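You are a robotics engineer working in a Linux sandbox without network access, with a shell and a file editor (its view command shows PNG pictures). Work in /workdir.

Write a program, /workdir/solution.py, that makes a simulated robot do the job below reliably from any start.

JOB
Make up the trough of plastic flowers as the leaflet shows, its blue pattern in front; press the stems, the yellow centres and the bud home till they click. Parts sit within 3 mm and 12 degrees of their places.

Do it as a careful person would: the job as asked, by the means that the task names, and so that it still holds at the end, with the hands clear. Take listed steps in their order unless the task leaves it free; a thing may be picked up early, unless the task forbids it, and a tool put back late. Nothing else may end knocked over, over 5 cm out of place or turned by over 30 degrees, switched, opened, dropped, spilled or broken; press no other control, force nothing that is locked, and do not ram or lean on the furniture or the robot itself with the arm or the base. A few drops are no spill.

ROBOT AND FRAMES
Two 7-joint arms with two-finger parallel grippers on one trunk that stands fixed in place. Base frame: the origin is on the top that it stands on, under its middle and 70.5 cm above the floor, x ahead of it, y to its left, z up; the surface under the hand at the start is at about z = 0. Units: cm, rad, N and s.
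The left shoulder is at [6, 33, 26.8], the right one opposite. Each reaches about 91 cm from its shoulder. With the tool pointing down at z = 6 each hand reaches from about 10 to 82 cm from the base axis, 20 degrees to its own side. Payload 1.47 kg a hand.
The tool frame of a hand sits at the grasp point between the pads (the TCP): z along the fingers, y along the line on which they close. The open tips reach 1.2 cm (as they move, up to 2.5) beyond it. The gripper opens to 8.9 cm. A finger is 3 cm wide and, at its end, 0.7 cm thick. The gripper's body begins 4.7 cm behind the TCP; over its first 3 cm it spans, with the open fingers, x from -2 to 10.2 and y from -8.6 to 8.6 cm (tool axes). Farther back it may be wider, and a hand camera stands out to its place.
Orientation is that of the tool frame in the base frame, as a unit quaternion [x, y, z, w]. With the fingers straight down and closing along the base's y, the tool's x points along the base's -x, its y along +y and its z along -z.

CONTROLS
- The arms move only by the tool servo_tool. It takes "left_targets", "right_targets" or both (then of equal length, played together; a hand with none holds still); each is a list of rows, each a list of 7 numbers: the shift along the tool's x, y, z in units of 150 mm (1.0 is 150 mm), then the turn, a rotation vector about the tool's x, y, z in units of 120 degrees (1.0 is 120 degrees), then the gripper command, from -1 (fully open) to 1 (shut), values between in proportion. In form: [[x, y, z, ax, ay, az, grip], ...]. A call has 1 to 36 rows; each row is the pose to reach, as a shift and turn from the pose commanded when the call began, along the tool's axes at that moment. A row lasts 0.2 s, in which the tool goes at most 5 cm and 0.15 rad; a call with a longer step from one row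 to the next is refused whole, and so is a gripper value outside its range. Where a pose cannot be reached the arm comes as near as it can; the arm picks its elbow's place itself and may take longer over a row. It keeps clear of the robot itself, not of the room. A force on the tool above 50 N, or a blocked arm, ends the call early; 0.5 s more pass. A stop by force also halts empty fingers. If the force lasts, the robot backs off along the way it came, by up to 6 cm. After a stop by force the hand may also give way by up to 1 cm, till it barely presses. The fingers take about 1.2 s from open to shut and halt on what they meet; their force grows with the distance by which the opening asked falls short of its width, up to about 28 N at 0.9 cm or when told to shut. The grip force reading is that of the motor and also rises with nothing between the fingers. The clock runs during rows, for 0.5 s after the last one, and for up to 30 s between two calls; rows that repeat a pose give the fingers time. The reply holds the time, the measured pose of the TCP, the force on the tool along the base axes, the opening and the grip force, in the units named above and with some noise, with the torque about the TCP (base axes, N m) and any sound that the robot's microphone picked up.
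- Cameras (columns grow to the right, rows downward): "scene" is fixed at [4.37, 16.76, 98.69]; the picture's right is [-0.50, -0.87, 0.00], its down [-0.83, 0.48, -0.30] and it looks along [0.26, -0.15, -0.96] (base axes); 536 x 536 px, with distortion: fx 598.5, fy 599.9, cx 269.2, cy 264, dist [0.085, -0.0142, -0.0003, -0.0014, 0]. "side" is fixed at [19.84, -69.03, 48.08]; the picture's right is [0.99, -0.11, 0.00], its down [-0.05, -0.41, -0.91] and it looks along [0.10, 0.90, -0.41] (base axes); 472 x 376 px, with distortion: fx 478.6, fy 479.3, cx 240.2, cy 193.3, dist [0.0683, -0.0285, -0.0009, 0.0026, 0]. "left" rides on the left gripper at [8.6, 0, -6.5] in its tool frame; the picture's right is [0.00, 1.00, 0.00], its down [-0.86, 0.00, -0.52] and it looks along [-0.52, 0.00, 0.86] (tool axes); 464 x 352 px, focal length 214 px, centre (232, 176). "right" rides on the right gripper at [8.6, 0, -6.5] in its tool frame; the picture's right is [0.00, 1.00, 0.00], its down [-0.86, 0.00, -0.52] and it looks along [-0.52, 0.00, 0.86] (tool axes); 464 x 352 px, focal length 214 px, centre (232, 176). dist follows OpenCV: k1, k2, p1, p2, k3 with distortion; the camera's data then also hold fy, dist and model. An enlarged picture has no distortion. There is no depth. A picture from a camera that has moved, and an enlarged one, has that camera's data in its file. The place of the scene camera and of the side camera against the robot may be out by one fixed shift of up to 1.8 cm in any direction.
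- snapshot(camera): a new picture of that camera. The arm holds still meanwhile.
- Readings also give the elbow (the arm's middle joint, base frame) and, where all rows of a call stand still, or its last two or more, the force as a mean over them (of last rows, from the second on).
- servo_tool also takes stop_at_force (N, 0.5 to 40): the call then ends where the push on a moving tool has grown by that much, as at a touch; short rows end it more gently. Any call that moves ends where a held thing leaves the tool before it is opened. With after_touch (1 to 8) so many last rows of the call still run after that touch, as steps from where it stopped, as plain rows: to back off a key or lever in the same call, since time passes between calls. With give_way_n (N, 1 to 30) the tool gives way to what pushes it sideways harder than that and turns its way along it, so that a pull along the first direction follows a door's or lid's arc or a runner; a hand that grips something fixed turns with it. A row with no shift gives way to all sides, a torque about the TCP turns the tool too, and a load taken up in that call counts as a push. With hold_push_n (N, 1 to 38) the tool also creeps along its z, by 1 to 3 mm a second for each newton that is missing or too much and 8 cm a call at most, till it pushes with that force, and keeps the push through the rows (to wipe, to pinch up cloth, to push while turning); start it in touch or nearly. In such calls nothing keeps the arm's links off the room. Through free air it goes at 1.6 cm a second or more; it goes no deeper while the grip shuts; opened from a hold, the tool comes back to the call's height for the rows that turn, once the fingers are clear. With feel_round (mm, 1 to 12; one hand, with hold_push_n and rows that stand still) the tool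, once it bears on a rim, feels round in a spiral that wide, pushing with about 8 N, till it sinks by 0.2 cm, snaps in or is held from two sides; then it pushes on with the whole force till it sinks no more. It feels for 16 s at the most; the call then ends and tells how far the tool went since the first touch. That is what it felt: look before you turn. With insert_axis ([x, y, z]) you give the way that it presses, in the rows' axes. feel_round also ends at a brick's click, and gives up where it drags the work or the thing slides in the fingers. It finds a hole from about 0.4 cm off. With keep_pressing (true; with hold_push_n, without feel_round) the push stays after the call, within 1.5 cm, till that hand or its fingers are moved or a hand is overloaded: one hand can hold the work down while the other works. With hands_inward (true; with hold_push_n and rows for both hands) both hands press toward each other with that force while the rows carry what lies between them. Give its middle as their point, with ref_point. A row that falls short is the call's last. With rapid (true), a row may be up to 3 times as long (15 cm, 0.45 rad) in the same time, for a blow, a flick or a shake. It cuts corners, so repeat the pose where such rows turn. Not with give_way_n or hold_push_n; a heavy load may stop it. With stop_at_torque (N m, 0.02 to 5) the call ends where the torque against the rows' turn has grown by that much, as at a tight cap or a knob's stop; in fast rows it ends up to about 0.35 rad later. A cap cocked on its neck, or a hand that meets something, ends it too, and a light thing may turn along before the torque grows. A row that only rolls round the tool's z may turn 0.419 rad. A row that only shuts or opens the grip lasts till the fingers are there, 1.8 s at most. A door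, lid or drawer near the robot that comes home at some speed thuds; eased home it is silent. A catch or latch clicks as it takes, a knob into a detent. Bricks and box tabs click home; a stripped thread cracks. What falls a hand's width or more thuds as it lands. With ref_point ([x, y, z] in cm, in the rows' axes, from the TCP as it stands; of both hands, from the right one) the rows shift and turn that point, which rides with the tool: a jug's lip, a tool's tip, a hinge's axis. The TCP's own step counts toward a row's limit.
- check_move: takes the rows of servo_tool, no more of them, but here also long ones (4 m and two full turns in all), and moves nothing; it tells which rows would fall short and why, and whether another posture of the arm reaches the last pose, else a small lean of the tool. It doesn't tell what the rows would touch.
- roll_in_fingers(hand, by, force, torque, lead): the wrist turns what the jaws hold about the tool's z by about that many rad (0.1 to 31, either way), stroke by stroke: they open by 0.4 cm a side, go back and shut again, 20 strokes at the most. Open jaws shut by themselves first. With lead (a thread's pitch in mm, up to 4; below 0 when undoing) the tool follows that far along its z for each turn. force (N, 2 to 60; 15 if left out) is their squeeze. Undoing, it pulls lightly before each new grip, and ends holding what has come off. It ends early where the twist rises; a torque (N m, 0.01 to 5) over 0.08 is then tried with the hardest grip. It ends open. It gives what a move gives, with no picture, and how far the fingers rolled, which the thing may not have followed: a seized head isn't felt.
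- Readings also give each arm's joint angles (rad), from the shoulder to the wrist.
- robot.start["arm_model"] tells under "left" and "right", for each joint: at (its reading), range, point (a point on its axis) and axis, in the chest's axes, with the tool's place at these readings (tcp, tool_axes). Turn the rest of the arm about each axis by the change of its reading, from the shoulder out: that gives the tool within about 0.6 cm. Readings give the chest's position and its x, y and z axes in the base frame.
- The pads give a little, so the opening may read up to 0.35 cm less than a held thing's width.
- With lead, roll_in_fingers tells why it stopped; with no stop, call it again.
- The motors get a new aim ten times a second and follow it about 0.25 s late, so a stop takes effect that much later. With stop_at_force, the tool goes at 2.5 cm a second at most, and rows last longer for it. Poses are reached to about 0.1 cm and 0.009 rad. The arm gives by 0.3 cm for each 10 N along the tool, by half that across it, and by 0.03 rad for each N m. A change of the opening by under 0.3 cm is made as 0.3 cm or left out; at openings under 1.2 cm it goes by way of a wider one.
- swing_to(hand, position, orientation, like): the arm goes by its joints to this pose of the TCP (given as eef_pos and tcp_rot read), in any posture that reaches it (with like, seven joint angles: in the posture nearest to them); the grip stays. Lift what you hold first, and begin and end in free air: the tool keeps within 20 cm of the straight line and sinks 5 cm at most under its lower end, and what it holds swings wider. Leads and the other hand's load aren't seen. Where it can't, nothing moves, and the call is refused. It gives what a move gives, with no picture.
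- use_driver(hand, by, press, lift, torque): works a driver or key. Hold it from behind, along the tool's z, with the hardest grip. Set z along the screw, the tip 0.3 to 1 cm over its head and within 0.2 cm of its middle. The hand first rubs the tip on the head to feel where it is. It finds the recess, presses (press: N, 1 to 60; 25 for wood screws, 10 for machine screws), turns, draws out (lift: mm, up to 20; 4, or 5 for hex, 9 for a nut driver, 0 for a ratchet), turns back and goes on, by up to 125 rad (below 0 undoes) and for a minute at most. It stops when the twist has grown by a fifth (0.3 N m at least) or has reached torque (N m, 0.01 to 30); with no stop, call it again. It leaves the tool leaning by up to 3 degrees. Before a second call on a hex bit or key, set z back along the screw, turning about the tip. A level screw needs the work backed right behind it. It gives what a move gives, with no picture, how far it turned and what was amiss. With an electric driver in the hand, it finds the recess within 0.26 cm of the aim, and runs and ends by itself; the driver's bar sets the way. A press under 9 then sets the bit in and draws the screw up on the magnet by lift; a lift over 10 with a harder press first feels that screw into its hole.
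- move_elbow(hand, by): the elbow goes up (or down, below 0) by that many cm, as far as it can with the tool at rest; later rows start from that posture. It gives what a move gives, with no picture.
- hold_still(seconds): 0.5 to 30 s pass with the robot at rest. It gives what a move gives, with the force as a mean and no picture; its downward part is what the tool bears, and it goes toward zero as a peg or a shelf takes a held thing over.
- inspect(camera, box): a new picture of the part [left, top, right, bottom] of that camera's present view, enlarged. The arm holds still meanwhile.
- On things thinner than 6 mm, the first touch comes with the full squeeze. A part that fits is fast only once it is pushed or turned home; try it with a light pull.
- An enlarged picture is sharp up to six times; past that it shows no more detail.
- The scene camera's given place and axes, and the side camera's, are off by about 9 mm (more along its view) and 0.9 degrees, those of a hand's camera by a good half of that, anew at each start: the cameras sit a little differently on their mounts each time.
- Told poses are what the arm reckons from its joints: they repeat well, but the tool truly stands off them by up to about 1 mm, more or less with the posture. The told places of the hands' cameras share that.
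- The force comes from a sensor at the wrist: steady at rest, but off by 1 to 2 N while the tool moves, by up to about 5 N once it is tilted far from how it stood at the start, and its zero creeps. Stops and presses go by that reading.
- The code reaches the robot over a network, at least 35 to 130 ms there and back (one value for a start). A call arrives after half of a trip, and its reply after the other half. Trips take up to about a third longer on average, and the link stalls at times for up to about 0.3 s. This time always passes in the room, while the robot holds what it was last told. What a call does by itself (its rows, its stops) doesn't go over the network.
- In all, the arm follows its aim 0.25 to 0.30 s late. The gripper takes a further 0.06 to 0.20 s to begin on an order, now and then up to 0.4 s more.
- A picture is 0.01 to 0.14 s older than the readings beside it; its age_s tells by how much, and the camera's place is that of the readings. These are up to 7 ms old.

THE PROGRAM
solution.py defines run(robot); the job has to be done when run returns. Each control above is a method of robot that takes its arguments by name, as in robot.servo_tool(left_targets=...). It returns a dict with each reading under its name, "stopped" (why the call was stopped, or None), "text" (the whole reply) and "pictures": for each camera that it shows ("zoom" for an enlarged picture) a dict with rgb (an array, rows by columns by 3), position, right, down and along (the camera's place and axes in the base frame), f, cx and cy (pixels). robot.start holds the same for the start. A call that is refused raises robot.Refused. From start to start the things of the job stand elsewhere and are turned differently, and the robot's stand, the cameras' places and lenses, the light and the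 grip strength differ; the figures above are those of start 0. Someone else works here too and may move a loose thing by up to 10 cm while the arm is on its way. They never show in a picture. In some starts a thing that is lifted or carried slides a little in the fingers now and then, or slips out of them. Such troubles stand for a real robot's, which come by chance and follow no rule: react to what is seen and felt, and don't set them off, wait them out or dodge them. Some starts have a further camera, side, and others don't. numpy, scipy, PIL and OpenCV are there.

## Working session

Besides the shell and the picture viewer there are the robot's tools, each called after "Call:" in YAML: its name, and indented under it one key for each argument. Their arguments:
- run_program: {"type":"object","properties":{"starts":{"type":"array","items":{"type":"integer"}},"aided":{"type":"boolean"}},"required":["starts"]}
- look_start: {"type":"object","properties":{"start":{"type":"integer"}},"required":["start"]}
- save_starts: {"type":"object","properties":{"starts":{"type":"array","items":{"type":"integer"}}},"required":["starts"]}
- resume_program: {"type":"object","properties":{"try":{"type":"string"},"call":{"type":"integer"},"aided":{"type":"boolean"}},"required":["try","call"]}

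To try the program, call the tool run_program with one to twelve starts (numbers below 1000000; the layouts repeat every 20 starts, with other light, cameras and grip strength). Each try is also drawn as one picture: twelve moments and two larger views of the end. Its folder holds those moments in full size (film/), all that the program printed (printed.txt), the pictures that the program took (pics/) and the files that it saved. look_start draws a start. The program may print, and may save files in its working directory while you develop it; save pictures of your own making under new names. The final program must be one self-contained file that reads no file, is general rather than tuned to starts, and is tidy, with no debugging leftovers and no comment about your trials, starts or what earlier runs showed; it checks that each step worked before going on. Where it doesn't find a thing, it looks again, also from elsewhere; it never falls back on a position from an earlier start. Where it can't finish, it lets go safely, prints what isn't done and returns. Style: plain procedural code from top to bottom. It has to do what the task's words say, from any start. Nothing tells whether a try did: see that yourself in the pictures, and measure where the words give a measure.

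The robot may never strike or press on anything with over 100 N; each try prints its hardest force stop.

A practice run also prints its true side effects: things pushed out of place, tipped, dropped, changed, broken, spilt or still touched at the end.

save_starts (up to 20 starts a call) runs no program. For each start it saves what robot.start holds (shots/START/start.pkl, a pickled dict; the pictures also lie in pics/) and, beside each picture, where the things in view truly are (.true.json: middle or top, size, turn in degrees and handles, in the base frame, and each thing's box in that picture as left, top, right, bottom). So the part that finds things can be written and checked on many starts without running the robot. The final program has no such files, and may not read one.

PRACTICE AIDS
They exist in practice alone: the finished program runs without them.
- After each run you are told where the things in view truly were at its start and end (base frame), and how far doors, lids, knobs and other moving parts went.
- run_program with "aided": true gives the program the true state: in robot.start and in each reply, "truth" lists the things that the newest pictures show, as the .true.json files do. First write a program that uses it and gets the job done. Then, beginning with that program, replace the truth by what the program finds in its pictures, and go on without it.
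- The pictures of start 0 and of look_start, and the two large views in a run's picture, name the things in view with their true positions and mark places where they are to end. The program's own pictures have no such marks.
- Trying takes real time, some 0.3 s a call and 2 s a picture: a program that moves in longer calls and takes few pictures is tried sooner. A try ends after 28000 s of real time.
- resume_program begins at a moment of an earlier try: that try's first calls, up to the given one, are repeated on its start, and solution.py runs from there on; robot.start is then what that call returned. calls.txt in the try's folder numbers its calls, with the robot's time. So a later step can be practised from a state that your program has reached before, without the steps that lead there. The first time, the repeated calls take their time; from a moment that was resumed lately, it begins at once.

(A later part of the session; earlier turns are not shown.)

```bash
cd /workdir && cat src/20_mesh.py src/25_shapes.py src/30_move.py
```

```text
# ---------------------------------------------------------------- shapes

def grid_faces(rows, columns, closed):
    index = np.arange(rows * columns).reshape(rows, columns)
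    if closed:
        index = np.c_[index, index[:, 0]]
    a, b, c, d = (part.ravel() for part in (index[:-1, :-1], index[:-1, 1:], index[1:, 1:], index[1:, :-1]))
    return np.r_[np.c_[a, b, c], np.c_[a, c, d]]


def lathe(profile, sides=20):
    """A round piece from (radius, height) pairs."""
    angles = np.arange(sides) * 2 * np.pi / sides
    points = [(r * np.cos(a), r * np.sin(a), z) for r, z in profile for a in angles]
    return [(np.array(points), grid_faces(len(profile), sides, True))]


def slab(profile, corner, pose=np.eye(4)):
    """A box-like piece with cut corners from (half length, half width, height) rings."""
    points = []
    for x, y, z in profile:
        cut = min(corner, x / 2, y / 2)
        half = [(x, y - cut, z), (x - cut, y, z), (cut - x, y, z), (-x, y - cut, z)]
        points += half + [(-u, -v, w) for u, v, w in half]
    return [(carry(pose, points), grid_faces(len(profile), 8, True))]


def brick(x, y, low, high, corner=0.02, pose=np.eye(4)):
    return slab([(0.01, 0.01, low), (x, y, low), (x, y, high), (0.01, 0.01, high)], corner, pose)


def hub(radius, height):
    return lathe([(0.01, 0), (radius, 0), (radius, height), (0.01, height)])


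def petals(count, ribs):
    """A ring of petals. A rib is radius, height, half width, and how far its ends lie in and up."""
    points = [(r - inward * a * a, half * a, z + rise * a * a)
              for r, z, half, inward, rise in ribs for a in np.linspace(-1, 1, 5)]
    return [(carry(turned('z', 360 * k / count), points), grid_faces(len(ribs), 5, False)) for k in range(count)]


def thinned(points, step):
    return points[np.unique(np.round(points / step) @ [1e8, 1e4, 1], return_index=True)[1]]


def surface(pieces, step):
    """Points all over the pieces, about a step apart."""
    cloud = []
    for points, faces in pieces:
        for a, b, c in points[faces]:
            n, m, o = (int(np.linalg.norm(side) / step) + 2 for side in (a - b, b - c, c - a))
            a, b, c = (a, b, c) if n <= min(m, o) else (b, c, a) if m <= o else (c, a, b)
            cloud.append(np.linspace(np.linspace(a, b, min(n, m, o)), c, max(n, m, o)).reshape(-1, 3))
    return thinned(np.vstack(cloud), step)


def shape(pieces, unseen=(), step=0.22, **facts):
    """Join pieces to one mesh. Unseen pieces have another colour: they only take up room."""
    starts = np.cumsum([0] + [len(points) for points, _ in pieces])
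    points = np.vstack([points for points, _ in pieces])
    faces = np.vstack([faces + start for (_, faces), start in zip(pieces, starts)])
    sides = {}
    for k, face in enumerate(faces):
        for a, b in zip(face, np.roll(face, 1)):
            sides.setdefault((min(a, b), max(a, b)), []).append(k)
    cloud = surface([*pieces, *unseen], step)
    middle = np.array([0, 0, (cloud[:, 2].min() + cloud[:, 2].max()) / 2])
    return dict(pieces=pieces, points=points, faces=faces, edges=np.array(list(sides)), cloud=cloud, middle=middle,
                beside=np.array([(pair[0], pair[-1]) for pair in sides.values()]), height=cloud[:, 2].max(),
                radius=np.linalg.norm(cloud - middle, axis=1).max(), **facts)


FOOT = [(0.01, 0), (0.38, 0), (0.49, 0.15), (0.49, 3.7)]
COLLAR = 4.06
PIN = 3.65
SOIL = 6.2
ROUND = 15
RODS = ('short', 'long', 'medium', 'bud')   # in the order of their holes
HOLES = np.array([[-7.5, 0, SOIL], [0, 0, SOIL], [7.5, 0, SOIL], [4.0, 2.4, SOIL]])
BLOOMS = ('red', 'pink', 'orange')
# The lines of the leaflet, in its order: kind, colour and hole.
LEAFLET = ([(RODS[hole], 'green', hole) for hole in (0, 2, 1)]
           + [(kind, 'green', hole) for kind in ('leaf', 'calyx') for hole in (0, 2, 1)]
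           + [(kind, BLOOMS[hole], hole) for kind in ('large', 'small') for hole in (0, 2, 1)]
           + [('centre', 'yellow', hole) for hole in (0, 2, 1)] + [('bud', 'green', 3)])
STACK = dict(calyx=0, large=1.16, small=1.76, centre=2.36)   # heights on the pin
FOOT_DEPTH = 2.5


def stem(length):
    shaft = [(0.7, 3.85), (0.7, COLLAR), (0.42, COLLAR), (0.42, length - PIN)]
    pin = [(0.26, length - PIN), (0.26, length - 0.12), (0.19, length), (0.01, length)]
    return shape(lathe(FOOT + shaft + pin, 14), period=ROUND)


def pads(gap):
    """The ends of the fingers in the tool frame."""
    pieces = []
    for side in (0, 180):
        pose = turned('z', side) @ frame([0.06 * (1 - side / 90), gap / 2, tip_reach(gap) - 2.03]) @ turned('x', -90)
        pieces += brick(1.5, 1.95, 0, 0.2, 0.28, pose) + brick(1.5, 2.06, 0.2, 0.7, 0.18, pose) + brick(0.72, 1.3, 0.7, 1.39, 0.35, pose)
    return shape(pieces)


SHAPES = dict(
    board=shape(brick(14.5, 27, 0, 0.8, pose=frame([3, 0, 0])), step=2),
    rack=shape(brick(2, 9.5, 0, 3)),
    trough=shape(slab([(10.4, 3.75, 0), (10.75, 4.1, 6.8), (10.4, 3.75, 6.8), (10.4, 3.75, SOIL), (0.01, 0.01, SOIL)], 0.6), period=360),
    short=stem(11.8), medium=stem(14.8), long=stem(17.8),
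    bud=shape(lathe(FOOT + [(0.36, 3.7), (0.36, 14.8), (0.75, 15.33), (0.8, 15.93), (0.01, 15.93)], 14),
              lathe([(0.8, 15.93), (0.98, 16.64), (0.81, 17.62), (0.19, 18.54), (0.01, 18.54)]), period=ROUND),
    leaf=shape(hub(0.79, 1.37) + petals(2, [
        [0.66, 0.52, 0.21, 0.02, -0.11], [1.21, 0.92, 0.94, -0.11, 0.12], [1.73, 1.18, 1.15, -0.03, 0.18],
        [2.35, 1.45, 1.09, 0.05, 0.2], [3.01, 1.62, 0.72, 0.09, 0.12], [3.61, 1.53, 0.12, 0.02, 0.03]]), period=180),
    calyx=shape(hub(0.8, 1.16) + petals(5, [
        [0.56, 0.66, 0.11, 0.04, 0.05], [0.92, 0.78, 0.41, -0.07, 0.09], [1.19, 0.88, 0.47, -0.04, 0.05],
        [1.5, 0.99, 0.42, -0.05, 0], [1.79, 1.02, 0.3, 0.08, 0.01]]), period=72),
    large=shape(hub(0.61, 0.6) + petals(6, [
        [0.55, 0.22, 0.3, 0.08, 0], [1.61, 0.48, 0.84, 0.15, -0.04], [2.49, 0.73, 1.22, 0.39, -0.11],
        [2.67, 1.01, 1.39, 0.38, -0.06], [2.82, 1.63, 1.18, 0.2, -0.09], [2.94, 2.06, 0.84, 0.12, 0.03],
        [3.0, 2.27, 0.43, 0.06, 0.01]]), period=60),
    small=shape(hub(0.61, 0.6) + petals(5, [
        [0.55, 0.2, 0.33, 0.11, 0], [1.29, 0.35, 0.78, 0.24, -0.03], [1.72, 0.45, 1.05, 0.35, -0.04],
        [1.85, 0.83, 1.14, 0.35, -0.09], [1.98, 1.43, 0.92, 0.26, 0.1], [2.04, 1.78, 0.65, 0.11, -0.07],
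        [2.06, 1.86, 0.28, 0.05, 0.01]]), period=72),
    centre=shape(lathe([(0.01, 0), (0.805, 0), (0.805, 1.57), (0.4, 1.99), (0.01, 1.99)]), period=ROUND))


# ---------------------------------------------------------------- clearance

BOARD_TOP = 0.8
# A zone is the pose of its middle and its half sizes. Those of the furniture are given from
# the bench frame, which lies on the table under the trough's place on the board.
FURNITURE = [
    (frame([2.45, 46.75, 0]) @ turned('z', -9.4), (11, 16.8, 41.5)),   # trolley
    (frame([26.75, 52.5, 0]) @ turned('z', 4), (8.8, 20.3, 110)),      # shelves
    (frame([6, -45, 0]), (17, 15.5, 7.5)),                             # mallet and box
    (frame([38.5, -53.5, 0]), (21.5, 16.5, 30)),                       # cans and bottle
    (frame([30.1, 2, 11.1]) @ turned('y', 27), (5, 21.2, 15.5))]       # leaflet
BOARD = (frame([3, 0, 0]), (14.5, 27, BOARD_TOP))
TABLE = (frame([45, 15, -5]), (55, 105, 5))
POST = (frame([0.25, 0, 0]), (8.25, 6, 110))
FREE_AIR = 1.2
STIFF = 0.1


def on_bench(zones):
    return [(NOW['bench'] @ pose, half) for pose, half in zones]


def points_of(things):
    return np.vstack([carry(thing['pose'], SHAPES[thing['kind']]['cloud']) for thing in things] + [[0, 0, -99]])


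def all_but(*things):
    """The things that stand about, less these and less what a hand holds."""
    left_out = [*things, *(ARMS[hand]['load'] for hand in HANDS)]
    return [thing for thing in THINGS if not any(thing is other for other in left_out)]


def forget(thing):
    THINGS[:] = [other for other in THINGS if other is not thing]


def surroundings(hand, things, parked=False):
    """All that this hand's arm has to keep off: zones, points of things, the robot."""
    other = HANDS[hand == 'left']
    joints = ARMS[other]['park'] if parked else joints_now(other)
    balls = hand_balls(WIDEST)[::4]
    robot = [np.c_[arm_points(other, joints)[0], ARM_BALLS[:, 3] + 0.6],
             np.c_[carry(tool_at(other, joints), balls[:, :3]), balls[:, 3] + 1.5]]
    for x, y, z in (ARMS[h]['shoulder'] for h in HANDS):
        robot.append(chain([(x, y, 0), (x, y, 4), (x, y, 8)], 7.2) + chain([(x, y, 13), (x, y, z - 6)], 6.0))
    # The fingers are to stay out of the small cups, whose petals would catch on them.
    lid = np.vstack([lathe([(radius, 1.8)])[0][0] for radius in (0.9, 1.3, 1.7)])
    points = np.vstack([points_of(things), *(carry(thing['pose'], lid) for thing in things if thing['kind'] == 'small' and 'hole' in thing)])
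    return dict(zones=[(inv(pose), half) for pose, half in on_bench(FURNITURE + [BOARD] + NOW['unknown']) + [TABLE, POST]],
                things=cKDTree(points), sketch=cKDTree(thinned(points, 0.8)), robot=np.vstack(robot), others=len(robot[0]) + len(robot[1]))


def room_at(points, radii, around, robot, enough=4.0):
    """Least gap between each set of balls and the surroundings, as far as it matters."""
    flat = points.reshape(-1, 3)
    reach = enough + radii.max()
    gap = around['sketch' if radii.min() > 4 else 'things'].query(flat, distance_upper_bound=reach)[0]
    robot = robot[np.linalg.norm(robot[:, :3] - np.clip(robot[:, :3], flat.min(0), flat.max(0)), axis=1) < reach + robot[:, 3]]
    gap = np.minimum(gap, (cdist(flat, robot[:, :3]) - robot[:, 3]).min(1, initial=99))
    for inward, half in around['zones']:
        beyond = np.maximum(abs(carry(inward, flat)) - half, 0)
        gap = np.minimum(gap, np.sqrt(np.einsum('ij,ij->i', beyond, beyond)))
    return np.minimum((gap.reshape(points.shape[:2]) - radii).min(1), enough)


def hand_room(poses, balls, around, enough=4.0):
    poses = np.asarray(poses)
    points = np.einsum('nij,kj->nki', poses[:, :3, :3], balls[:, :3]) + poses[:, None, :3, 3]
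    return room_at(points, balls[:, 3], around, around['robot'], enough)


def arm_room(hand, joints, around):
    """Least gap of the arm to its surroundings and to itself, for each row of joint angles."""
    points, far = arm_points(hand, joints), ARM_LINK >= 4
    room = np.minimum(room_at(points[:, far], ARM_BALLS[far, 3], around, around['robot']),
                      room_at(points[:, ~far], ARM_BALLS[~far, 3], around, around['robot'][:around['others']]))
    origins, axes = links(hand, joints)
    ends = origins[:, 6, None] + np.einsum('nij,kj->nki', axes[:, 6], [[0, 0, -2], [0, 0, -9], [8.9, 0, -7]])
    ends, radii = np.concatenate([ends, points[:, far]], 1), np.r_[3, 4.5, 2, ARM_BALLS[far, 3]]
    own = np.linalg.norm(ends[:, :, None] - points[:, None, ARM_LINK == 1], axis=3) - radii[:, None] - 7.0
    return np.minimum(room, own.min((1, 2)))


def load_balls(thing, grasp):
    """Balls round a thing that is held; grasp is its pose in the tool frame."""
    cloud = thinned(SHAPES[thing['kind']]['cloud'], 0.7 + 0.8 * (thing['kind'] == 'trough'))
    return np.c_[carry(grasp, cloud), np.full(len(cloud), 0.1)]


def carried_balls(hand):
    """The hand with what it holds; a hanging stem gets room to slide down."""
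    arm = ARMS[hand]
    balls = hand_balls(NOW['read'][hand + '_finger_gap'])
    if arm['load'] is None:
        return balls
    grasp = arm['load']['grasp']
    slid = [[*carry(grasp, -depth * UP), 0.5] for depth in range(1, 4 if arm['load']['kind'] in RODS and tilt(tool(hand) @ grasp) < 30 else 0)]
    return np.vstack([balls, load_balls(arm['load'], grasp), *slid])


def best_postures(hand, poses, around, first=None):
    """Postures for the first pose, best first, from which the arm can glide through all the poses; and their costs."""
    first = joints = postures(hand, poses[0], 120) if first is None else first
    usual = abs(first[:, 2]) + 0.6 * abs(first[:, 4]) + 0.15 * abs(first - joints_now(hand)).sum(1)
    cost = usual
    for k, pose in enumerate(poses):
        if not len(first):
            break
        if k:
            joints = led(hand, joints, straight(poses[k - 1], pose, 6))[-1]
        nimble, room, slack = agility(hand, joints), arm_room(hand, joints, around), spare(joints, ARMS[hand]['range'])
        awkward = 6 * np.maximum(0.45 - slack, 0) + 6 * np.clip(-spare(joints, NATURAL), 0, 1)
        cost = np.maximum(cost, usual + awkward.sum(1) + 30 * np.maximum(0.22 - nimble, 0) + 1.5 * (4 - room))
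        good = (nimble > STIFF) & (room > 0.5) & (slack.min(1) > 0.05)
        good &= np.linalg.norm(links(hand, joints)[0][:, 6] - pose[:3, 3], axis=1) < 0.6
        ranks = [n for n in np.argsort(cost) if good[n]][:80]
        first, joints, usual, cost = first[ranks], joints[ranks], usual[ranks], cost[ranks]
    return first, cost


def between(a, b):
    """Postures on the straight line from a to b, a small move of the tool apart."""
    return np.linspace(a, b, int(abs(b - a) @ [8, 8, 6, 6, 4, 4, 4] * 2.5) + 2)


def find_way(hand, goal, around, patience):
    """Postures that lead to the goal along straight, clear lines of the joints; two trees grow till they meet."""
    start, balls, chance = joints_now(hand), carried_balls(hand), NOW['chance']

    def room(joints):
        origins, axes = links(hand, joints)
        poses = np.concatenate([axes[:, 6], origins[:, 6, :, None]], 2)
        return np.min([arm_room(hand, joints, around), hand_room(poses, balls, around), 14 * agility(hand, joints)], axis=0)

    ends = np.minimum(room(np.array([start, goal])) - 0.25, FREE_AIR)

    def clear(a, b, margin):
        for joints in (np.linspace(a, b, 7), between(a, b)):
            need = np.minimum(*(end + margin ** 2 * abs(joints - near).max(1) for end, near in zip(ends, (start, goal))))
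            if (room(joints) < np.minimum(need, margin)).any():
                return False
        return True

    if clear(start, goal, 2.0):
        return [start, goal]
    trees = [[[start]], [[goal]]]
    for turn in range(patience):
        margin, side = 2.0 if turn < 250 else 1.1, turn % 2
        root = trees[side][0][0]
        if turn < 8:
            lifted = np.vstack([postures(hand, shifted(tool_at(hand, root), (5 + 3 * turn) * UP)), root])[:-1]
            aim = lifted[np.linalg.norm(lifted - root, axis=1).argmin()] if len(lifted) else root
        else:
            aim = root + (trees[1 - side][0][0] - root) * chance.uniform(0, 1, 7) ** 2 + chance.normal(0, chance.uniform(0.1, 0.7), 7)
            aim = np.clip(aim, *(ARMS[hand]['range'] + [0.15, -0.15]).T)
        branch = min(trees[side], key=lambda way: np.linalg.norm(way[-1] - aim))
        stop = branch[-1] + (aim - branch[-1]) / max(1, np.linalg.norm(aim - branch[-1]) / chance.uniform(0.3, 1.5 + 2 * (turn < 8)))
        if not clear(branch[-1], stop, margin):
            continue
        trees[side].append([*branch, stop])
        for other in sorted(trees[1 - side], key=lambda way: np.linalg.norm(way[-1] - stop))[:3]:
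            if clear(stop, other[-1], margin):
                way = [*branch, stop, *other[::-1]][::1 - 2 * side]
                short = [0]
                while short[-1] < len(way) - 1:
                    short.append(next(k for k in range(len(way) - 1, short[-1], -1) if k == short[-1] + 1 or clear(way[short[-1]], way[k], margin)))
                return [way[k] for k in short]
    return []


# ---------------------------------------------------------------- moves

def order(control, **arguments):
    """Call one of the robot's controls and keep its readings."""
    try:
        reply = getattr(NOW['robot'], control)(**arguments)
    except NOW['robot'].Refused as refusal:
        raise Trouble(f'{control} was refused: {refusal}') from None
    if 'left_eef_pos' in reply:
        NOW['read'] = reply
    NOW['clicks'] += any(line.startswith('heard') and ('snap' in line or 'click' in line) for line in reply.get('text', '').splitlines())
    NOW['settled'] = control in ('hold_still', 'snapshot', 'inspect')
    return reply


def tool(hand):
    read = NOW['read']
    return frame(read[hand + '_eef_pos'], Rotation.from_quat(read[hand + '_tcp_rot']).as_matrix())


def joints_now(hand):
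    return np.array(NOW['read'][hand + '_joint angles'], float)


def force(hand):
    return np.array(NOW['read'][hand + '_contact_force'], float)


def opening(hand):
    return NOW['read'][hand + '_finger_gap']


def gripping(hand):
    return opening(hand) > 0.35 and NOW['read'][hand + '_grasp_force'] > 2


def check_grip(hand):
    load = ARMS[hand]['load']
    if load is not None and not gripping(hand):
        ARMS[hand]['load'] = None
        forget(load)
        raise Trouble(f"the {load['colour']} {load['kind']} is not in the fingers")


def rows_for(hand, steps):
    """The arguments that take the tool through these steps from its present pose."""
    grip = np.clip(1 - 2 * ARMS[hand]['gap'] / WIDEST, -1, 1)
    steps = np.array(steps)
    turns = Rotation.from_matrix(steps[:, :3, :3]).as_rotvec(degrees=True)
    return {hand + '_targets': np.c_[steps[:, :3, 3] / 15, turns / 120, [grip] * len(steps)].tolist()}


def servo(hand, step, pace=3.0, rest=0, **options):
    """Move by a step given in the tool frame, at most pace cm a row, then rest some rows."""
    shift, turn = step[:3, 3], Rotation.from_matrix(step[:3, :3]).as_rotvec()
    count = int(np.clip(np.ceil(max(np.linalg.norm(shift) / pace, np.linalg.norm(turn) / 0.1)), 1, 36 - rest))
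    steps = [nudged(np.eye(4), np.r_[shift, turn] * k / count) for k in [*range(1, count + 1), *[count] * rest]]
    return order('servo_tool', **rows_for(hand, steps), **options)


def slide(hand, by, **options):
    """Shift the tool by a vector given in the base frame."""
    return servo(hand, frame(tool(hand)[:3, :3].T @ by), **options)


def glide(hand, pose, **options):
    """Go straight to a pose nearby."""
    return servo(hand, inv(tool(hand)) @ pose, **options)


def set_gap(hand, gap):
    ARMS[hand]['gap'] = float(np.clip(gap, 0, WIDEST))
    return servo(hand, np.eye(4))


def lead_through(hand, poses):
    """Lead the tool through poses that lie close together, in as few rows as its speed allows; returns whether it got there."""
    rows = []
    for pose, following in zip(poses, [*poses[1:], None]):
        if following is None or np.max(np.divide(apart(rows[-1] if rows else tool(hand), following), [3.5, 5.7])) > 1:
            rows.append(pose)
    for k in range(0, len(rows), 28):
        stopped = order('servo_tool', **rows_for(hand, inv(tool(hand)) @ rows[k:k + 28]))['stopped']
        check_grip(hand)
        if stopped:
            raise Trouble(f'the {hand} arm was stopped on its way')
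        if np.dot(apart(tool(hand), rows[k:k + 28][-1]), [1, 0.2]) > 1:
            return False
    return True


def take_posture(hand, joints):
    """Swing the elbow round to a posture nearby; returns whether the arm stands so now."""
    pose = tool_at(hand, joints)
    order('swing_to', hand=hand, position=pose[:3, 3].tolist(), like=joints.tolist(),
          orientation=Rotation.from_matrix(pose[:3, :3]).as_quat().tolist())
    check_grip(hand)
    return np.linalg.norm(np.ptp(links(hand, [joints, joints_now(hand)])[0], axis=0), axis=1).max() < 4


def travel(hand, way, around, will_do):
    """Lead the tool along a way; returns whether it got to the end.

    The arm picks its own postures. If they will not do, it is brought back to those of the way
    now and then; that cannot be done while its upper arm stands straight up.
    """
    legs = [between(a, b)[1:] for a, b in zip(way, way[1:])]
    while legs:
        planned = np.vstack(legs)
        poses = [tool_at(hand, joints) for joints in planned]
        own = led(hand, joints_now(hand), poses)[:, 0]
        astray = (spare(own, ARMS[hand]['range']).min(1) < 0.06) | (agility(hand, own) < np.minimum(0.7 * agility(hand, planned), 2 * STIFF))
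        astray |= arm_room(hand, own, around) < np.minimum(arm_room(hand, planned, around) - 0.5, 1.5)
        if astray.any() or not will_do(own[-1]):
            astray |= (abs(own - planned).max(1) > 0.3) & (abs(planned[:, 1]) > 0.1)
        count = np.append(astray[:len(legs[0])], True).argmax()
        if not lead_through(hand, poses[:count]) or count < len(legs[0]) and not take_posture(hand, planned[count]):
            return False
        legs = [leg for leg in (legs[0][count + 1:], *legs[1:]) if len(leg)]
    return will_do(joints_now(hand)) or take_posture(hand, way[-1])


def swing(hand, goals, will_do):
    """Go through free air to the first of these postures that there is a way to, or to another that will do as well."""
    around = surroundings(hand, all_but())
    for patience, goal in product((250, 600, 2000), goals[:32:8]):
        way = find_way(hand, goal, around, patience)
        if way and travel(hand, way, around, will_do):
            return
    raise Trouble(f'there is no free way for the {hand} arm')


def choose_parking():
    """Each arm waits to its own side; the left one turns as far from the bench as its shoulder has room for."""
    ARMS['right']['park'] = np.array([-0.4, -0.6, 0, 2.0, 0, 1.7, 0]) * ARMS['right']['signs']
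    sweep = np.array([[turn, -0.2, 0, 1.3, 0, 2.0, 0] for turn in np.arange(2.2, 0.9, -0.2)]) * ARMS['left']['signs']
    ARMS['left']['park'] = sweep[np.minimum(arm_room('left', sweep, surroundings('left', [], parked=True)), 2).argmax()]


def is_parked(hand):
    return apart(tool(hand), tool_at(hand, ARMS[hand]['park']))[0] < 3


def park(hand):
    if not is_parked(hand):
        swing(hand, [ARMS[hand]['park']], lambda joints: abs(joints - ARMS[hand]['park']).max() < (0.15 if hand == 'left' else 0.6))


def in_reach(hand, poses):
    """Whether the robot says that it can glide through these poses."""
    return 'fall short' not in order('check_move', **rows_for(hand, inv(tool(hand)) @ poses))['text']


def go_to(hand, poses, gap=None):
    """Go to the first pose, in a posture from which the arm can glide through the others; returns whether the robot agrees."""
    park(HANDS[hand == 'left'])
    around = surroundings(hand, all_but())
    if gap is not None:
        if hand_room([tool(hand)], hand_balls(gap), around)[0] < 1:
            slide(hand, 4 * UP, stop_at_force=8)
        set_gap(hand, gap)
    goals, costs = best_postures(hand, poses, around)
    if not len(goals):
        return False

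    def cost(joints):
        return min([np.inf, *best_postures(hand, poses, around, joints[None])[1]])

    swing(hand, goals, lambda joints: cost(joints) < costs[0] + 1.5)
    return cost(joints_now(hand)) < np.inf and in_reach(hand, poses)


def can_glide(hand, poses, around, room=0.8):
    """Whether the hand, with what it holds, can go straight through these poses from where it is."""
    poses = [tool(hand), *poses]
    path = [pose for a, b in zip(poses, poses[1:]) for pose in straight(a, b, 1)]
    return (hand_room(path, carried_balls(hand), around, 1.5).min() >= room
            and len(best_postures(hand, poses, around, joints_now(hand)[None])[0]) > 0)
```

```bash
cd /workdir && cat src/40_see.py src/50_survey.py
```

```text
# ---------------------------------------------------------------- seeing

LENS = frame([8.63, 0, -6.52]) @ turned('y', -31.15) @ turned('z', 90)
# Each colour is a stretch of (log red/green, log green/blue), from pale to deep.
HUES = [('green', (-0.17, 0.20), (-0.80, 1.00)), ('green', (-0.30, 0.27), (-1.00, 0.78)),
        ('red', (0.55, 0.04), (1.50, -0.03)), ('pink', (0.27, -0.15), (1.30, -0.70)),
        ('orange', (0.33, 0.62), (0.85, 1.20)), ('yellow', (0.09, 0.72), (0.13, 1.60)),
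        ('wood', (0.09, 0.20), (0.15, 0.42)), ('grey', (0.02, 0.00), (-0.08, 0.03)),
        ('room', (-0.20, 0.05), (-0.70, 0.22)), ('room', (-0.25, -0.08), (-1.40, -0.30))]
COLOURS = ('green', 'red', 'pink', 'orange', 'yellow')
WOOD = np.array([0.13, 0.28])
SHARP = 0.15


def chroma(rgb):
    logs = np.log(rgb + 10.)
    return logs[..., :2] - logs[..., 1:]


def colour_cast(rgb):
    """How far the board's colour in this picture lies from its usual one."""
    values = chroma(rgb[::3, ::3].astype(np.float32))[rgb[::3, ::3].max(2) > 50]
    middle = WOOD
    for _ in range(10):
        near = values[np.linalg.norm(values - middle, axis=1) < 0.13]
        if len(near) < 300:
            return np.zeros(2)
        middle = near.mean(0)
    return middle - WOOD


def likeness(view, colour):
    """For each pixel, from 0 to 1, how surely it has this colour."""
    if colour not in view['maps']:
        smooth = view['smooth']
        light = smooth.mean(2)
        usual = np.percentile(light[::4, ::4], 70)
        if colour == 'dark':
            lead = (0.58 * usual - light) / (0.05 * usual + 1)
        else:
            glare = np.clip((smooth[..., :2].min(2, keepdims=True) - 220) / 26, 0, 1)
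            values = (chroma(smooth) - view['cast'].astype(np.float32)) * (1 + glare * np.float32([0, 1.8]))
            own, other = np.full((2, *light.shape), 9, np.float32)
            for name, pale, deep in HUES:
                x, y = values[..., 0] - pale[0], values[..., 1] - pale[1]
                dx, dy = deep[0] - pale[0], deep[1] - pale[1]
                share = np.clip((x * dx + y * dy) / (dx * dx + dy * dy), 0, 1)
                nearest = own if name == colour else other
                np.minimum(nearest, np.hypot(x - share * dx, y - share * dy), out=nearest)
            lead = np.minimum((other - own) / 0.035, (smooth.max(2) - 14) / 3)
            if colour == 'yellow':
                lead = np.where(glare[..., 0] > 0, np.maximum(lead, 0), lead)
        view['maps'][colour] = (0.5 + 0.5 * np.tanh(lead / 2)).astype(np.float32)
    return view['maps'][colour]


def as_view(picture, hand=None):
    told = frame(picture['position'], np.array([picture['right'], picture['down'], picture['along']]).T)
    if hand:
        axes = Rotation.from_matrix([tool(hand)[:3, :3], (told @ inv(LENS))[:3, :3]]).mean().as_matrix()
        told = frame(tool(hand)[:3, 3], axes) @ LENS
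    return dict(hand=hand, told=told, f=picture['f'], centre=np.array([picture['cx'], picture['cy']]) - 0.5,
                size=np.array(picture['rgb'].shape[1::-1]), maps={}, dist=picture.get('dist', (0, 0)),
                smooth=cv2.GaussianBlur(picture['rgb'].astype(np.float32), (0, 0), 0.9),
                cast=ARMS[hand]['cast'] if hand else colour_cast(picture['rgb']),
                gap=opening(hand) if hand else None)


def view_from(hand, pose):
    """The whole view that the hand's camera would have with the tool at this pose."""
    return dict(ARMS[hand]['view'], told=pose @ LENS, gap=opening(hand))


def look(hand, points=None, margin=1.0):
    """A new view from the hand's camera, enlarged to these points and a margin round them."""
    if not NOW['settled']:
        order('hold_still', seconds=0.5)
    if points is None:
        return as_view(order('snapshot', camera=hand)['pictures'][hand], hand)
    whole = view_from(hand, tool(hand))
    spots, depth = pixels(whole, points)
    rim = (margin * whole['f'] / depth)[:, None]
    low, high = np.clip((spots - rim).min(0), 0, whole['size']), np.clip((spots + rim).max(0), 0, whole['size'])
    half = whole['size'] * np.clip(((high - low) / whole['size']).max(), 1 / 6, 0.99) / 2
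    middle = np.clip((low + high) / 2, half, whole['size'] - half)
    box = np.round(np.r_[middle - half, middle + half]).astype(int).tolist()
    return as_view(order('inspect', camera=hand, box=box)['pictures']['zoom'], hand)


def eye(view):
    """The camera's true pose, from the told one and its measured seat on the hand."""
    return view['told'] @ ARMS[view['hand']]['mount'] if view['hand'] else view['told']


def tool_in(view):
    return view['told'] @ inv(LENS)


def in_tool(view):
    """The same view with the tool frame as its world, for what rides with the hand."""
    return dict(view, told=LENS)


def pixels(view, points):
    """Where points fall in a view, and their depth."""
    seen = carry(inv(eye(view)), points)
    depth = np.maximum(seen[..., 2], 0.5)
    flat = seen[..., :2] / depth[..., None]
    square = np.minimum((flat ** 2).sum(-1, keepdims=True), 2)
    return flat * (1 + view['dist'][0] * square + view['dist'][1] * square ** 2) * view['f'] + view['centre'], depth


def within(view, spots, border=0):
    return ((spots > border) & (spots < view['size'] - 1 - border)).all(-1)


def sample(image, spots):
    return cv2.remap(image, np.clip(spots, -9, 9999).astype(np.float32), None, cv2.INTER_LINEAR)


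def silhouette(view, form, pose, scale=1.0):
    spots = (pixels(view, carry(pose, form['points']))[0] + 0.5) * scale - 0.5
    mask = np.zeros((view['size'][::-1] * scale).astype(int), np.uint8)
    for corners in np.round(np.clip(spots, -2e4, 2e4) * 8).astype(np.int32)[form['faces']]:
        cv2.fillConvexPoly(mask, corners, 1, shift=3)
    return mask


def outline(view, form, pose, count=200):
    """Points of a shape that lie on its outline in a view, and the outward directions there."""
    spots = pixels(view, carry(pose, form['points']))[0]
    a, b, c = spots[form['faces']].transpose(1, 0, 2)
    facing = (b - a)[:, 0] * (c - a)[:, 1] > (b - a)[:, 1] * (c - a)[:, 0]
    one, two = form['beside'].T
    edges = form['edges'][(facing[one] != facing[two]) | (one == two)]
    lines = spots[edges[:, 1]] - spots[edges[:, 0]]
    ends = np.r_[0, np.cumsum(np.minimum(np.linalg.norm(lines, axis=1), 3000))]
    marks = np.arange(0.5, ends[-1], 2.5)
    k = np.searchsorted(ends, marks) - 1
    share = ((marks - ends[k]) / (ends[k + 1] - ends[k]))[:, None]
    points = form['points'][edges[k, 0]] * (1 - share) + form['points'][edges[k, 1]] * share
    spots, across = pixels(view, carry(pose, points))[0], unit(lines[k] @ [[0, 1], [-1, 0]])
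    keep = np.flatnonzero(within(view, spots, 7))
    mask = silhouette(view, form, pose)
    left, right = (mask[tuple(np.round(spots[keep] + s * across[keep]).astype(int).T[::-1])].astype(int) for s in (-2, 2))
    across[keep] *= (left - right)[:, None]
    keep = keep[left != right]
    keep = keep[np.linspace(0, len(keep) - 1, min(count, len(keep))).astype(int)]
    return points[keep], across[keep]


def finger_zones(gap):
    tip, y = tip_reach(gap), gap / 2
    zones = [(frame([0, 0, -12]), (3, 5.3, 7.7))]
    for side in (1, -1):
        zones += [(frame([0, side * (y + 0.35), tip - 2.05]), (1.56, 0.41, 2.11)),
                  (frame([0, side * (y + 1.0), tip - 2.4]), (0.81, 0.36, 1.76)),
                  (frame([0, side * (y + 2.2), tip - 7]), (2.15, 2.1, 3.15))]
    return zones


def in_sight(view, points, others=(), zones=(), fingers=True):
    """Which points the camera sees past its own fingers, the points of other things and zones."""
    spots, depth = pixels(view, points)
    free = within(view, spots, 1)
    if 'blind' in view:
        free[free] = view['blind'][tuple(spots[free].round().astype(int).T[::-1])] == 0
    if fingers and view['hand']:
        zones = [*zones, *((tool_in(view) @ pose, half) for pose, half in finger_zones(view['gap']))]
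    for pose, half in zones:
        origin = carry(inv(pose), eye(view)[:3, 3])
        rays = carry(inv(pose), points) - origin + 1e-9
        a, b = (-np.array(half) - origin) / rays, (half - origin) / rays
        enter, leave = np.minimum(a, b).max(-1), np.maximum(a, b).min(-1)
        free &= ~((enter < leave) & (enter < 1) & (leave > 0))
    if len(others) and free.any():
        cell = 0.15 * view['f'] / np.median(depth[free])
        near, theirs = pixels(view, others)
        shown = within(view, near, -cell)
        nearest = np.full((view['size'] / cell).astype(int) + 4, 999, np.float32)
        np.minimum.at(nearest, tuple((near[shown] / cell + 1).astype(int).T), theirs[shown])
        nearest = cv2.erode(nearest, np.ones((3, 3)))
        free[free] = nearest[tuple((spots[free] / cell + 1).astype(int).T)] > depth[free] - 0.2
    return free


def blind_to(view, things):
    """The same view without the places where these things are, be they in front or behind."""
    blind = np.zeros(view['size'][::-1], np.uint8)
    for thing in things:
        form = SHAPES[thing['kind']]
        spot, depth = pixels(view, carry(thing['pose'], form['middle']))
        if depth > 3 and within(view, spot, -2 * form['radius'] * view['f'] / depth):
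            width = 2 * int(0.22 * view['f'] / depth + 1.5) + 1
            blind |= cv2.dilate(silhouette(view, form, thing['pose']), np.ones((width, width)))
    return dict(view, blind=blind)


def find_edges(view, colour, spots, across, reach, any_edge):
    """How far out from each spot the colour ends, in pixels, and whether it plainly does.

    With any_edge, a sharp change of shade counts too, though for less.
    """
    steps = np.arange(-reach - 5, reach + 6)
    line = spots[:, None] + steps[:, None] * across[:, None]
    aside = across[:, None] @ [[0, 1], [-1, 0]]
    shade = sum(sample(view['smooth'], line + s * aside) for s in (-1, 0, 1)) / 3
    slope = np.linalg.norm(np.gradient(np.sqrt(shade + 20), axis=1), axis=2)
    alike = ndimage.uniform_filter1d(sample(likeness(view, colour), line), 3, axis=1)
    drop = alike[:, 1:-9] - alike[:, 9:-1]
    if colour == 'green':
        vivid = ndimage.uniform_filter1d(np.linalg.norm(chroma(shade), axis=2), 3, axis=1)
        drop = np.maximum(drop, alike[:, 1:-9] * (vivid[:, 1:-9] - vivid[:, 9:-1]))
    drop = np.maximum(drop, 0.35 * any_edge * (slope[:, 5:-5] > SHARP))
    peak = (slope[:, 5:-5] >= slope[:, 4:-6]) & (slope[:, 5:-5] >= slope[:, 6:-4])
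    score = peak * np.sqrt(slope[:, 5:-5]) * (drop > 0.3) * drop * within(view, line[:, 5:-5], 5) / (1 + (steps[5:-5] / reach) ** 2)
    rows, best = np.arange(len(spots)), score.argmax(1)
    before, at, after = (slope[rows, best + 5 + s] for s in (-1, 0, 1))
    return best - reach + np.clip((after - before) / (2 * (2 * at - before - after) + 1e-6), -0.5, 0.5), score.max(1) > 0


def fit(form, colour, pose, views, others=(), doubt=(1, 1, 1, 20, 20, 20), reaches=(0.7, 0.5, 0.3, 0.2, 0.12, 0.08),
        fingers=True, pivot=None, stretch=1e-4, any_edge=False):
    """Move a shape till its outline lies on the edges of its colour in all the views.

    doubt is how far off the given pose may be along and about the axes of the pivot, a frame on the shape,
    and stretch how far off its size may be. Returns the pose and the share of the visible outline that was found.
    """
    pivot = frame(form['middle']) if pivot is None else pivot
    start, change, drift = pose @ pivot, np.zeros(7), np.zeros((len(views), 2))
    prior = 1 / np.r_[doubt[:3], np.radians(doubt[3:]), stretch, [0.025] * drift.size] ** 2

    def placed(by):
        return nudged(start, by[:6]) @ np.diag([*[1 + by[6]] * 3, 1]) @ inv(pivot)

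    found = 0.
    for reach in reaches:
        rows, gaps, weights, good, total = [], [], [], 0, 0
        now, varied = placed(change), [placed(change + step) for step in np.eye(7) * 1e-4]
        for k, view in enumerate(views):
            points, across = outline(view, form, now)
            free = in_sight(view, carry(now, points), others, fingers=fingers)
            points, across = points[free], across[free]
            if len(points) < 8:
                continue
            spots, depth = pixels(view, carry(now, points))
            size = depth / view['f']
            gap, plain = find_edges(view, colour, spots + drift[k] / size[:, None], across, int(np.clip(reach / size.mean(), 2, 70)), any_edge)
            row = np.zeros((len(points), len(prior)))
            for j, other in enumerate(varied):
                row[:, j] = ((pixels(view, carry(other, points))[0] - spots) * across).sum(1) * size / 1e-4
            row[:, 7 + 2 * k:9 + 2 * k] = across
            rows.append(row[plain])
            gaps.append((gap * size)[plain])
            weights.append(np.full(plain.sum(), 40 / max(len(points), 60) / (0.012 + 0.2 * size.mean()) ** 2))
            good += (plain & (abs(gap) * size < 0.04 + size)).sum()
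            total += len(points)
        if not total or sum(map(len, gaps)) < 8:
            return pose, 0.
        rows, gaps, weights = np.vstack(rows), np.concatenate(gaps), np.concatenate(weights)
        step, state = np.zeros(len(prior)), np.r_[change, drift.ravel()]
        for width in reach * np.array([0.6, 0.4, 0.25, 0.2]):
            trust = weights / (1 + ((gaps - rows @ step) / width) ** 2) ** 2
            step = np.linalg.solve(rows.T * trust @ rows + np.diag(prior), rows.T * trust @ gaps - prior * state)
        change, drift, found = change + step[:7], drift + step[7:].reshape(-1, 2), good / total
    return nudged(start, change[:6]) @ inv(pivot), found

# ---------------------------------------------------------------- finding the bench and the trough

def level_grid(middle, half, step, height):
    x, y = np.meshgrid(*(m + step * np.arange(-round(h / step), round(h / step) + 1) for m, h in zip(middle, half)), indexing='ij')
    return np.stack([x, y, np.full(x.shape, float(height))], -1)


def votes(view, colour, grid, others=(), zones=()):
    """For each point of a grid: 1 where the view shows the colour, -1 where not, 0 where hidden."""
    return (2 * sample(likeness(view, colour), pixels(view, grid)[0]) - 1) * in_sight(view, grid, others, zones)


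def best_match(grid, layers, reach, yaws):
    """The level pose at which patterns, functions of x and y, best match their maps of votes."""
    step = grid[1, 0, 0] - grid[0, 0, 0]
    patch = level_grid((0, 0), (reach, reach), step, 0)
    best = (-np.inf, None)
    for yaw in yaws:
        x, y, _ = np.moveaxis(carry(turned('z', -yaw), patch), -1, 0)
        score = sum(cv2.filter2D(found.astype(np.float32), -1, pattern(x, y).astype(np.float32), borderType=cv2.BORDER_CONSTANT)
                    for found, pattern in layers) * step ** 2
        if score.max() > best[0]:
            best = score.max(), frame(grid.reshape(-1, 3)[score.argmax()]) @ turned('z', yaw)
    return best


def find_bench(views):
    """The bench frame, from the wooden board's outline."""
    grid = level_grid((38, 10), (40, 65), 0.7, BOARD_TOP)
    wood = sum(votes(view, 'wood', grid) + 0.5 * sum(votes(view, colour, grid) + in_sight(view, grid) for colour in COLOURS)
               for view in views)

    def board(x, y):
        out = np.maximum(abs(x - 3) - 14.5, abs(y) - 27)
        return np.where(out < 0, np.where(out > -3, 1, 0.3), np.where(out < 3, -1, 0))

    score, pose = best_match(grid, [(np.clip(wood, -1, 1), board)], 37, range(-20, 21, 2))
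    if score < 350:
        raise Trouble('the board was not found')
    return shifted(pose, -BOARD_TOP * UP)


def find_trough(views, others=()):
    """The trough's pose to about half a centimetre, from its rim and the rings round its holes."""
    grid = level_grid(NOW['bench'][:2, 3], (28, 36), 0.25, BOARD_TOP + SOIL)
    zones = on_bench(FURNITURE)
    wood = sum(votes(view, 'wood', grid + 0.3 * UP, others, zones) for view in views) / len(views)
    dark = sum(votes(view, 'dark', grid, others, zones) for view in views) / len(views)

    def rim(x, y):
        out = np.maximum(abs(x) - 10.58, abs(y) - 3.92)
        return np.where(abs(out) < 0.22, -1.0, 0) + np.where((out < -0.5) & (out > -1.4), 0.5, 0)

    def rings(x, y):
        near = np.min([np.hypot(x - a, y - b) for a, b, _ in HOLES], axis=0)
        return np.where(near < 0.7, 2.0, 0) - np.where((near > 1) & (near < 1.4), 1.0, 0)

    score, pose = best_match(grid, [(wood, rim), (dark, rings)], 12, range(0, 360, 3))
    return shifted(pose, -SOIL * UP), score


def ring_spots(view, trough):
    """For each empty hole that the view shows, its number and its place in the picture."""
    radius = np.linalg.norm(level_grid((0, 0), (1.1, 1.1), 0.02, 0), axis=2)
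    pattern = np.interp(radius, [0.48, 0.56, 0.6, 0.66, 0.76, 0.84], [0.3, 0.75, 0.75, 0.45, 0.45, 1]).astype(np.float32)
    found = []
    for k, hole in enumerate(carry(trough, HOLES)):
        grid = level_grid(hole[:2], (2.6, 2.6), 0.02, hole[2])
        light = sample(view['smooth'].mean(2), pixels(view, grid)[0])
        light = np.clip(light, 0.3 * np.median(light), 1.15 * np.median(light))
        score = cv2.matchTemplate(light, pattern, cv2.TM_CCOEFF_NORMED)
        middle = grid[55:-55, 55:-55].reshape(-1, 3)[score.argmax()]
        if score.max() > 0.85 and in_sight(view, level_grid(middle[:2], (1, 1), 1, hole[2])).all():
            found.append((k, pixels(view, middle)[0]))
    return found


def measure_mount(hand, ring_views, finger_views):
    """Find how the camera truly sits on the hand; returns the trough's pose as this hand sees it.

    The rings, seen from places that differ by shifts alone, tell how the camera is turned;
    its own finger pads tell how it is shifted.
    """
    arm = ARMS[hand]
    guess = find_trough(ring_views)[0]
    seen = [(view, k, spot) for view in ring_views for k, spot in ring_spots(view, guess)]
    if len(seen) < 8:
        raise Trouble('the holes of the trough were not found')
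    shift = np.zeros(3)

    def misses(x):
        arm['mount'] = nudged(frame(shift), np.r_[0, 0, 0, x[:3]])
        trough = nudged(guess, x[3:])
        return np.r_[np.ravel([(pixels(view, carry(trough, HOLES[k]))[0] - spot) / view['f'] * 3000 for view, k, spot in seen]),
                     x[:3] / 0.01, x[6:8] / 0.003]

    least_squares(misses, np.zeros(9), loss='cauchy')
    brightest = dict(in_tool(finger_views[0]), smooth=np.max([view['smooth'] for view in finger_views], axis=0), maps={})
    form = pads(brightest['gap'])
    pose, share = max((fit(form, 'dark', frame(depth * LENS[:3, 2]), [brightest], doubt=(2, 2, 2, 0.01, 0.01, 0.01),
                           reaches=(reach, reach, 0.5, 0.4, 0.3, 0.2, 0.1, 0.06), fingers=False)
                       for depth in np.linspace(-2.1, 2.1, 7) for reach in (0.6, 1.3)), key=lambda result: result[1])
    if share < 0.5:
        raise Trouble(f'the {hand} camera does not make out its fingers')
    shift = -pose[:3, 3] @ LENS[:3, :3]
    solved = least_squares(misses, np.zeros(9), loss='cauchy').x
    misses(solved)
    return nudged(guess, solved[3:])


def lookout(hand, x, y, height=38.):
    """The tool pose from which the camera looks down on this place of the bench."""
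    axes = downward(205 if hand == 'left' else 170, 18)
    return shifted(axes, carry(NOW['bench'], [x, y, height]) - carry(axes, LENS[:3, 3]))


def half_of_bench(hand, x):
    """Corners of the patch that a hand's camera searches from the lookouts at this x."""
    y = 15 if hand == 'left' else -15
    return carry(NOW['bench'], [[x + a, y + b, 0] for a in (-13, 15) for b in (-18, 18)])


def go_to_lookouts(hand):
    """Bring the hand to the first of four lookouts over its half of the bench, and list them."""
    park(HANDS[hand == 'left'])
    side = 1 if hand == 'left' else -1
    for aside in (0, 6, 12, 18):
        places = [(x, side * (y + aside)) for x, y in ((-9, 2), (-9, 15), (7, 15), (7, 2))]
        poses = [lookout(hand, x, y) for x, y in places]
        if len(best_postures(hand, poses, surroundings(hand, all_but()))[0]) and go_to(hand, poses):
            return places
    raise Trouble(f'the {hand} hand cannot get over the bench')


def get_ready():
    """Find the bench, lift the hands clear, and measure each camera's seat while looking round."""
    start = NOW['read']
    read_arms(start)
    for hand in HANDS:
        ARMS[hand]['cast'] = colour_cast(start['pictures'][hand]['rgb'])
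        ARMS[hand]['view'] = as_view(start['pictures'][hand], hand)
    NOW['bench'] = find_bench([as_view(start['pictures']['scene'])] + [ARMS[hand]['view'] for hand in HANDS])
    NOW['unknown'] = [(frame([3, 0, 0]), (18, 27, 10)), (frame([13.5, 0, 0]), (5, 14, 22))]
    choose_parking()
    for hand in HANDS:
        slide(hand, 8 * UP, pace=2)
    views, wholes = [], []
    for hand in HANDS[::-1]:
        places = go_to_lookouts(hand)
        order('hold_still', seconds=0.5)
        picture = order('snapshot', camera=hand)['pictures'][hand]
        ARMS[hand]['cast'] = colour_cast(picture['rgb'])
        wholes.append(as_view(picture, hand))
        NOW['bench'] = find_bench(wholes)
        trough = find_trough(wholes)[0]
        set_gap(hand, 5)
        ring_views, finger_views = [], []
        for x, y in places:
            glide(hand, lookout(hand, x, y))
            views.append(look(hand, half_of_bench(hand, x), 0))
            ring_views.append(look(hand, carry(trough, HOLES), 4))
            finger_views.append(look(hand, carry(tool(hand), [[1.5, 3.5, 2.4], [1.5, -3.5, 2.4], [-1.5, 0, 2.4]]), 0.8))
        trough = measure_mount(hand, ring_views, finger_views)
    board = fit(SHAPES['board'], 'wood', NOW['bench'], views + wholes, doubt=(2, 2, 0.01, 0.01, 0.01, 3), reaches=(2, 1.5, 1, 0.6, 0.4))[0]
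    NOW.update(bench=board, unknown=[])
    THINGS.append(dict(kind='trough', colour='grey', pose=frame([*trough[:2, 3], BOARD_TOP]) @ turned('z', heading(trough))))
    find_rods(views + wholes)
    place_rack()
    find_parts(views)
```

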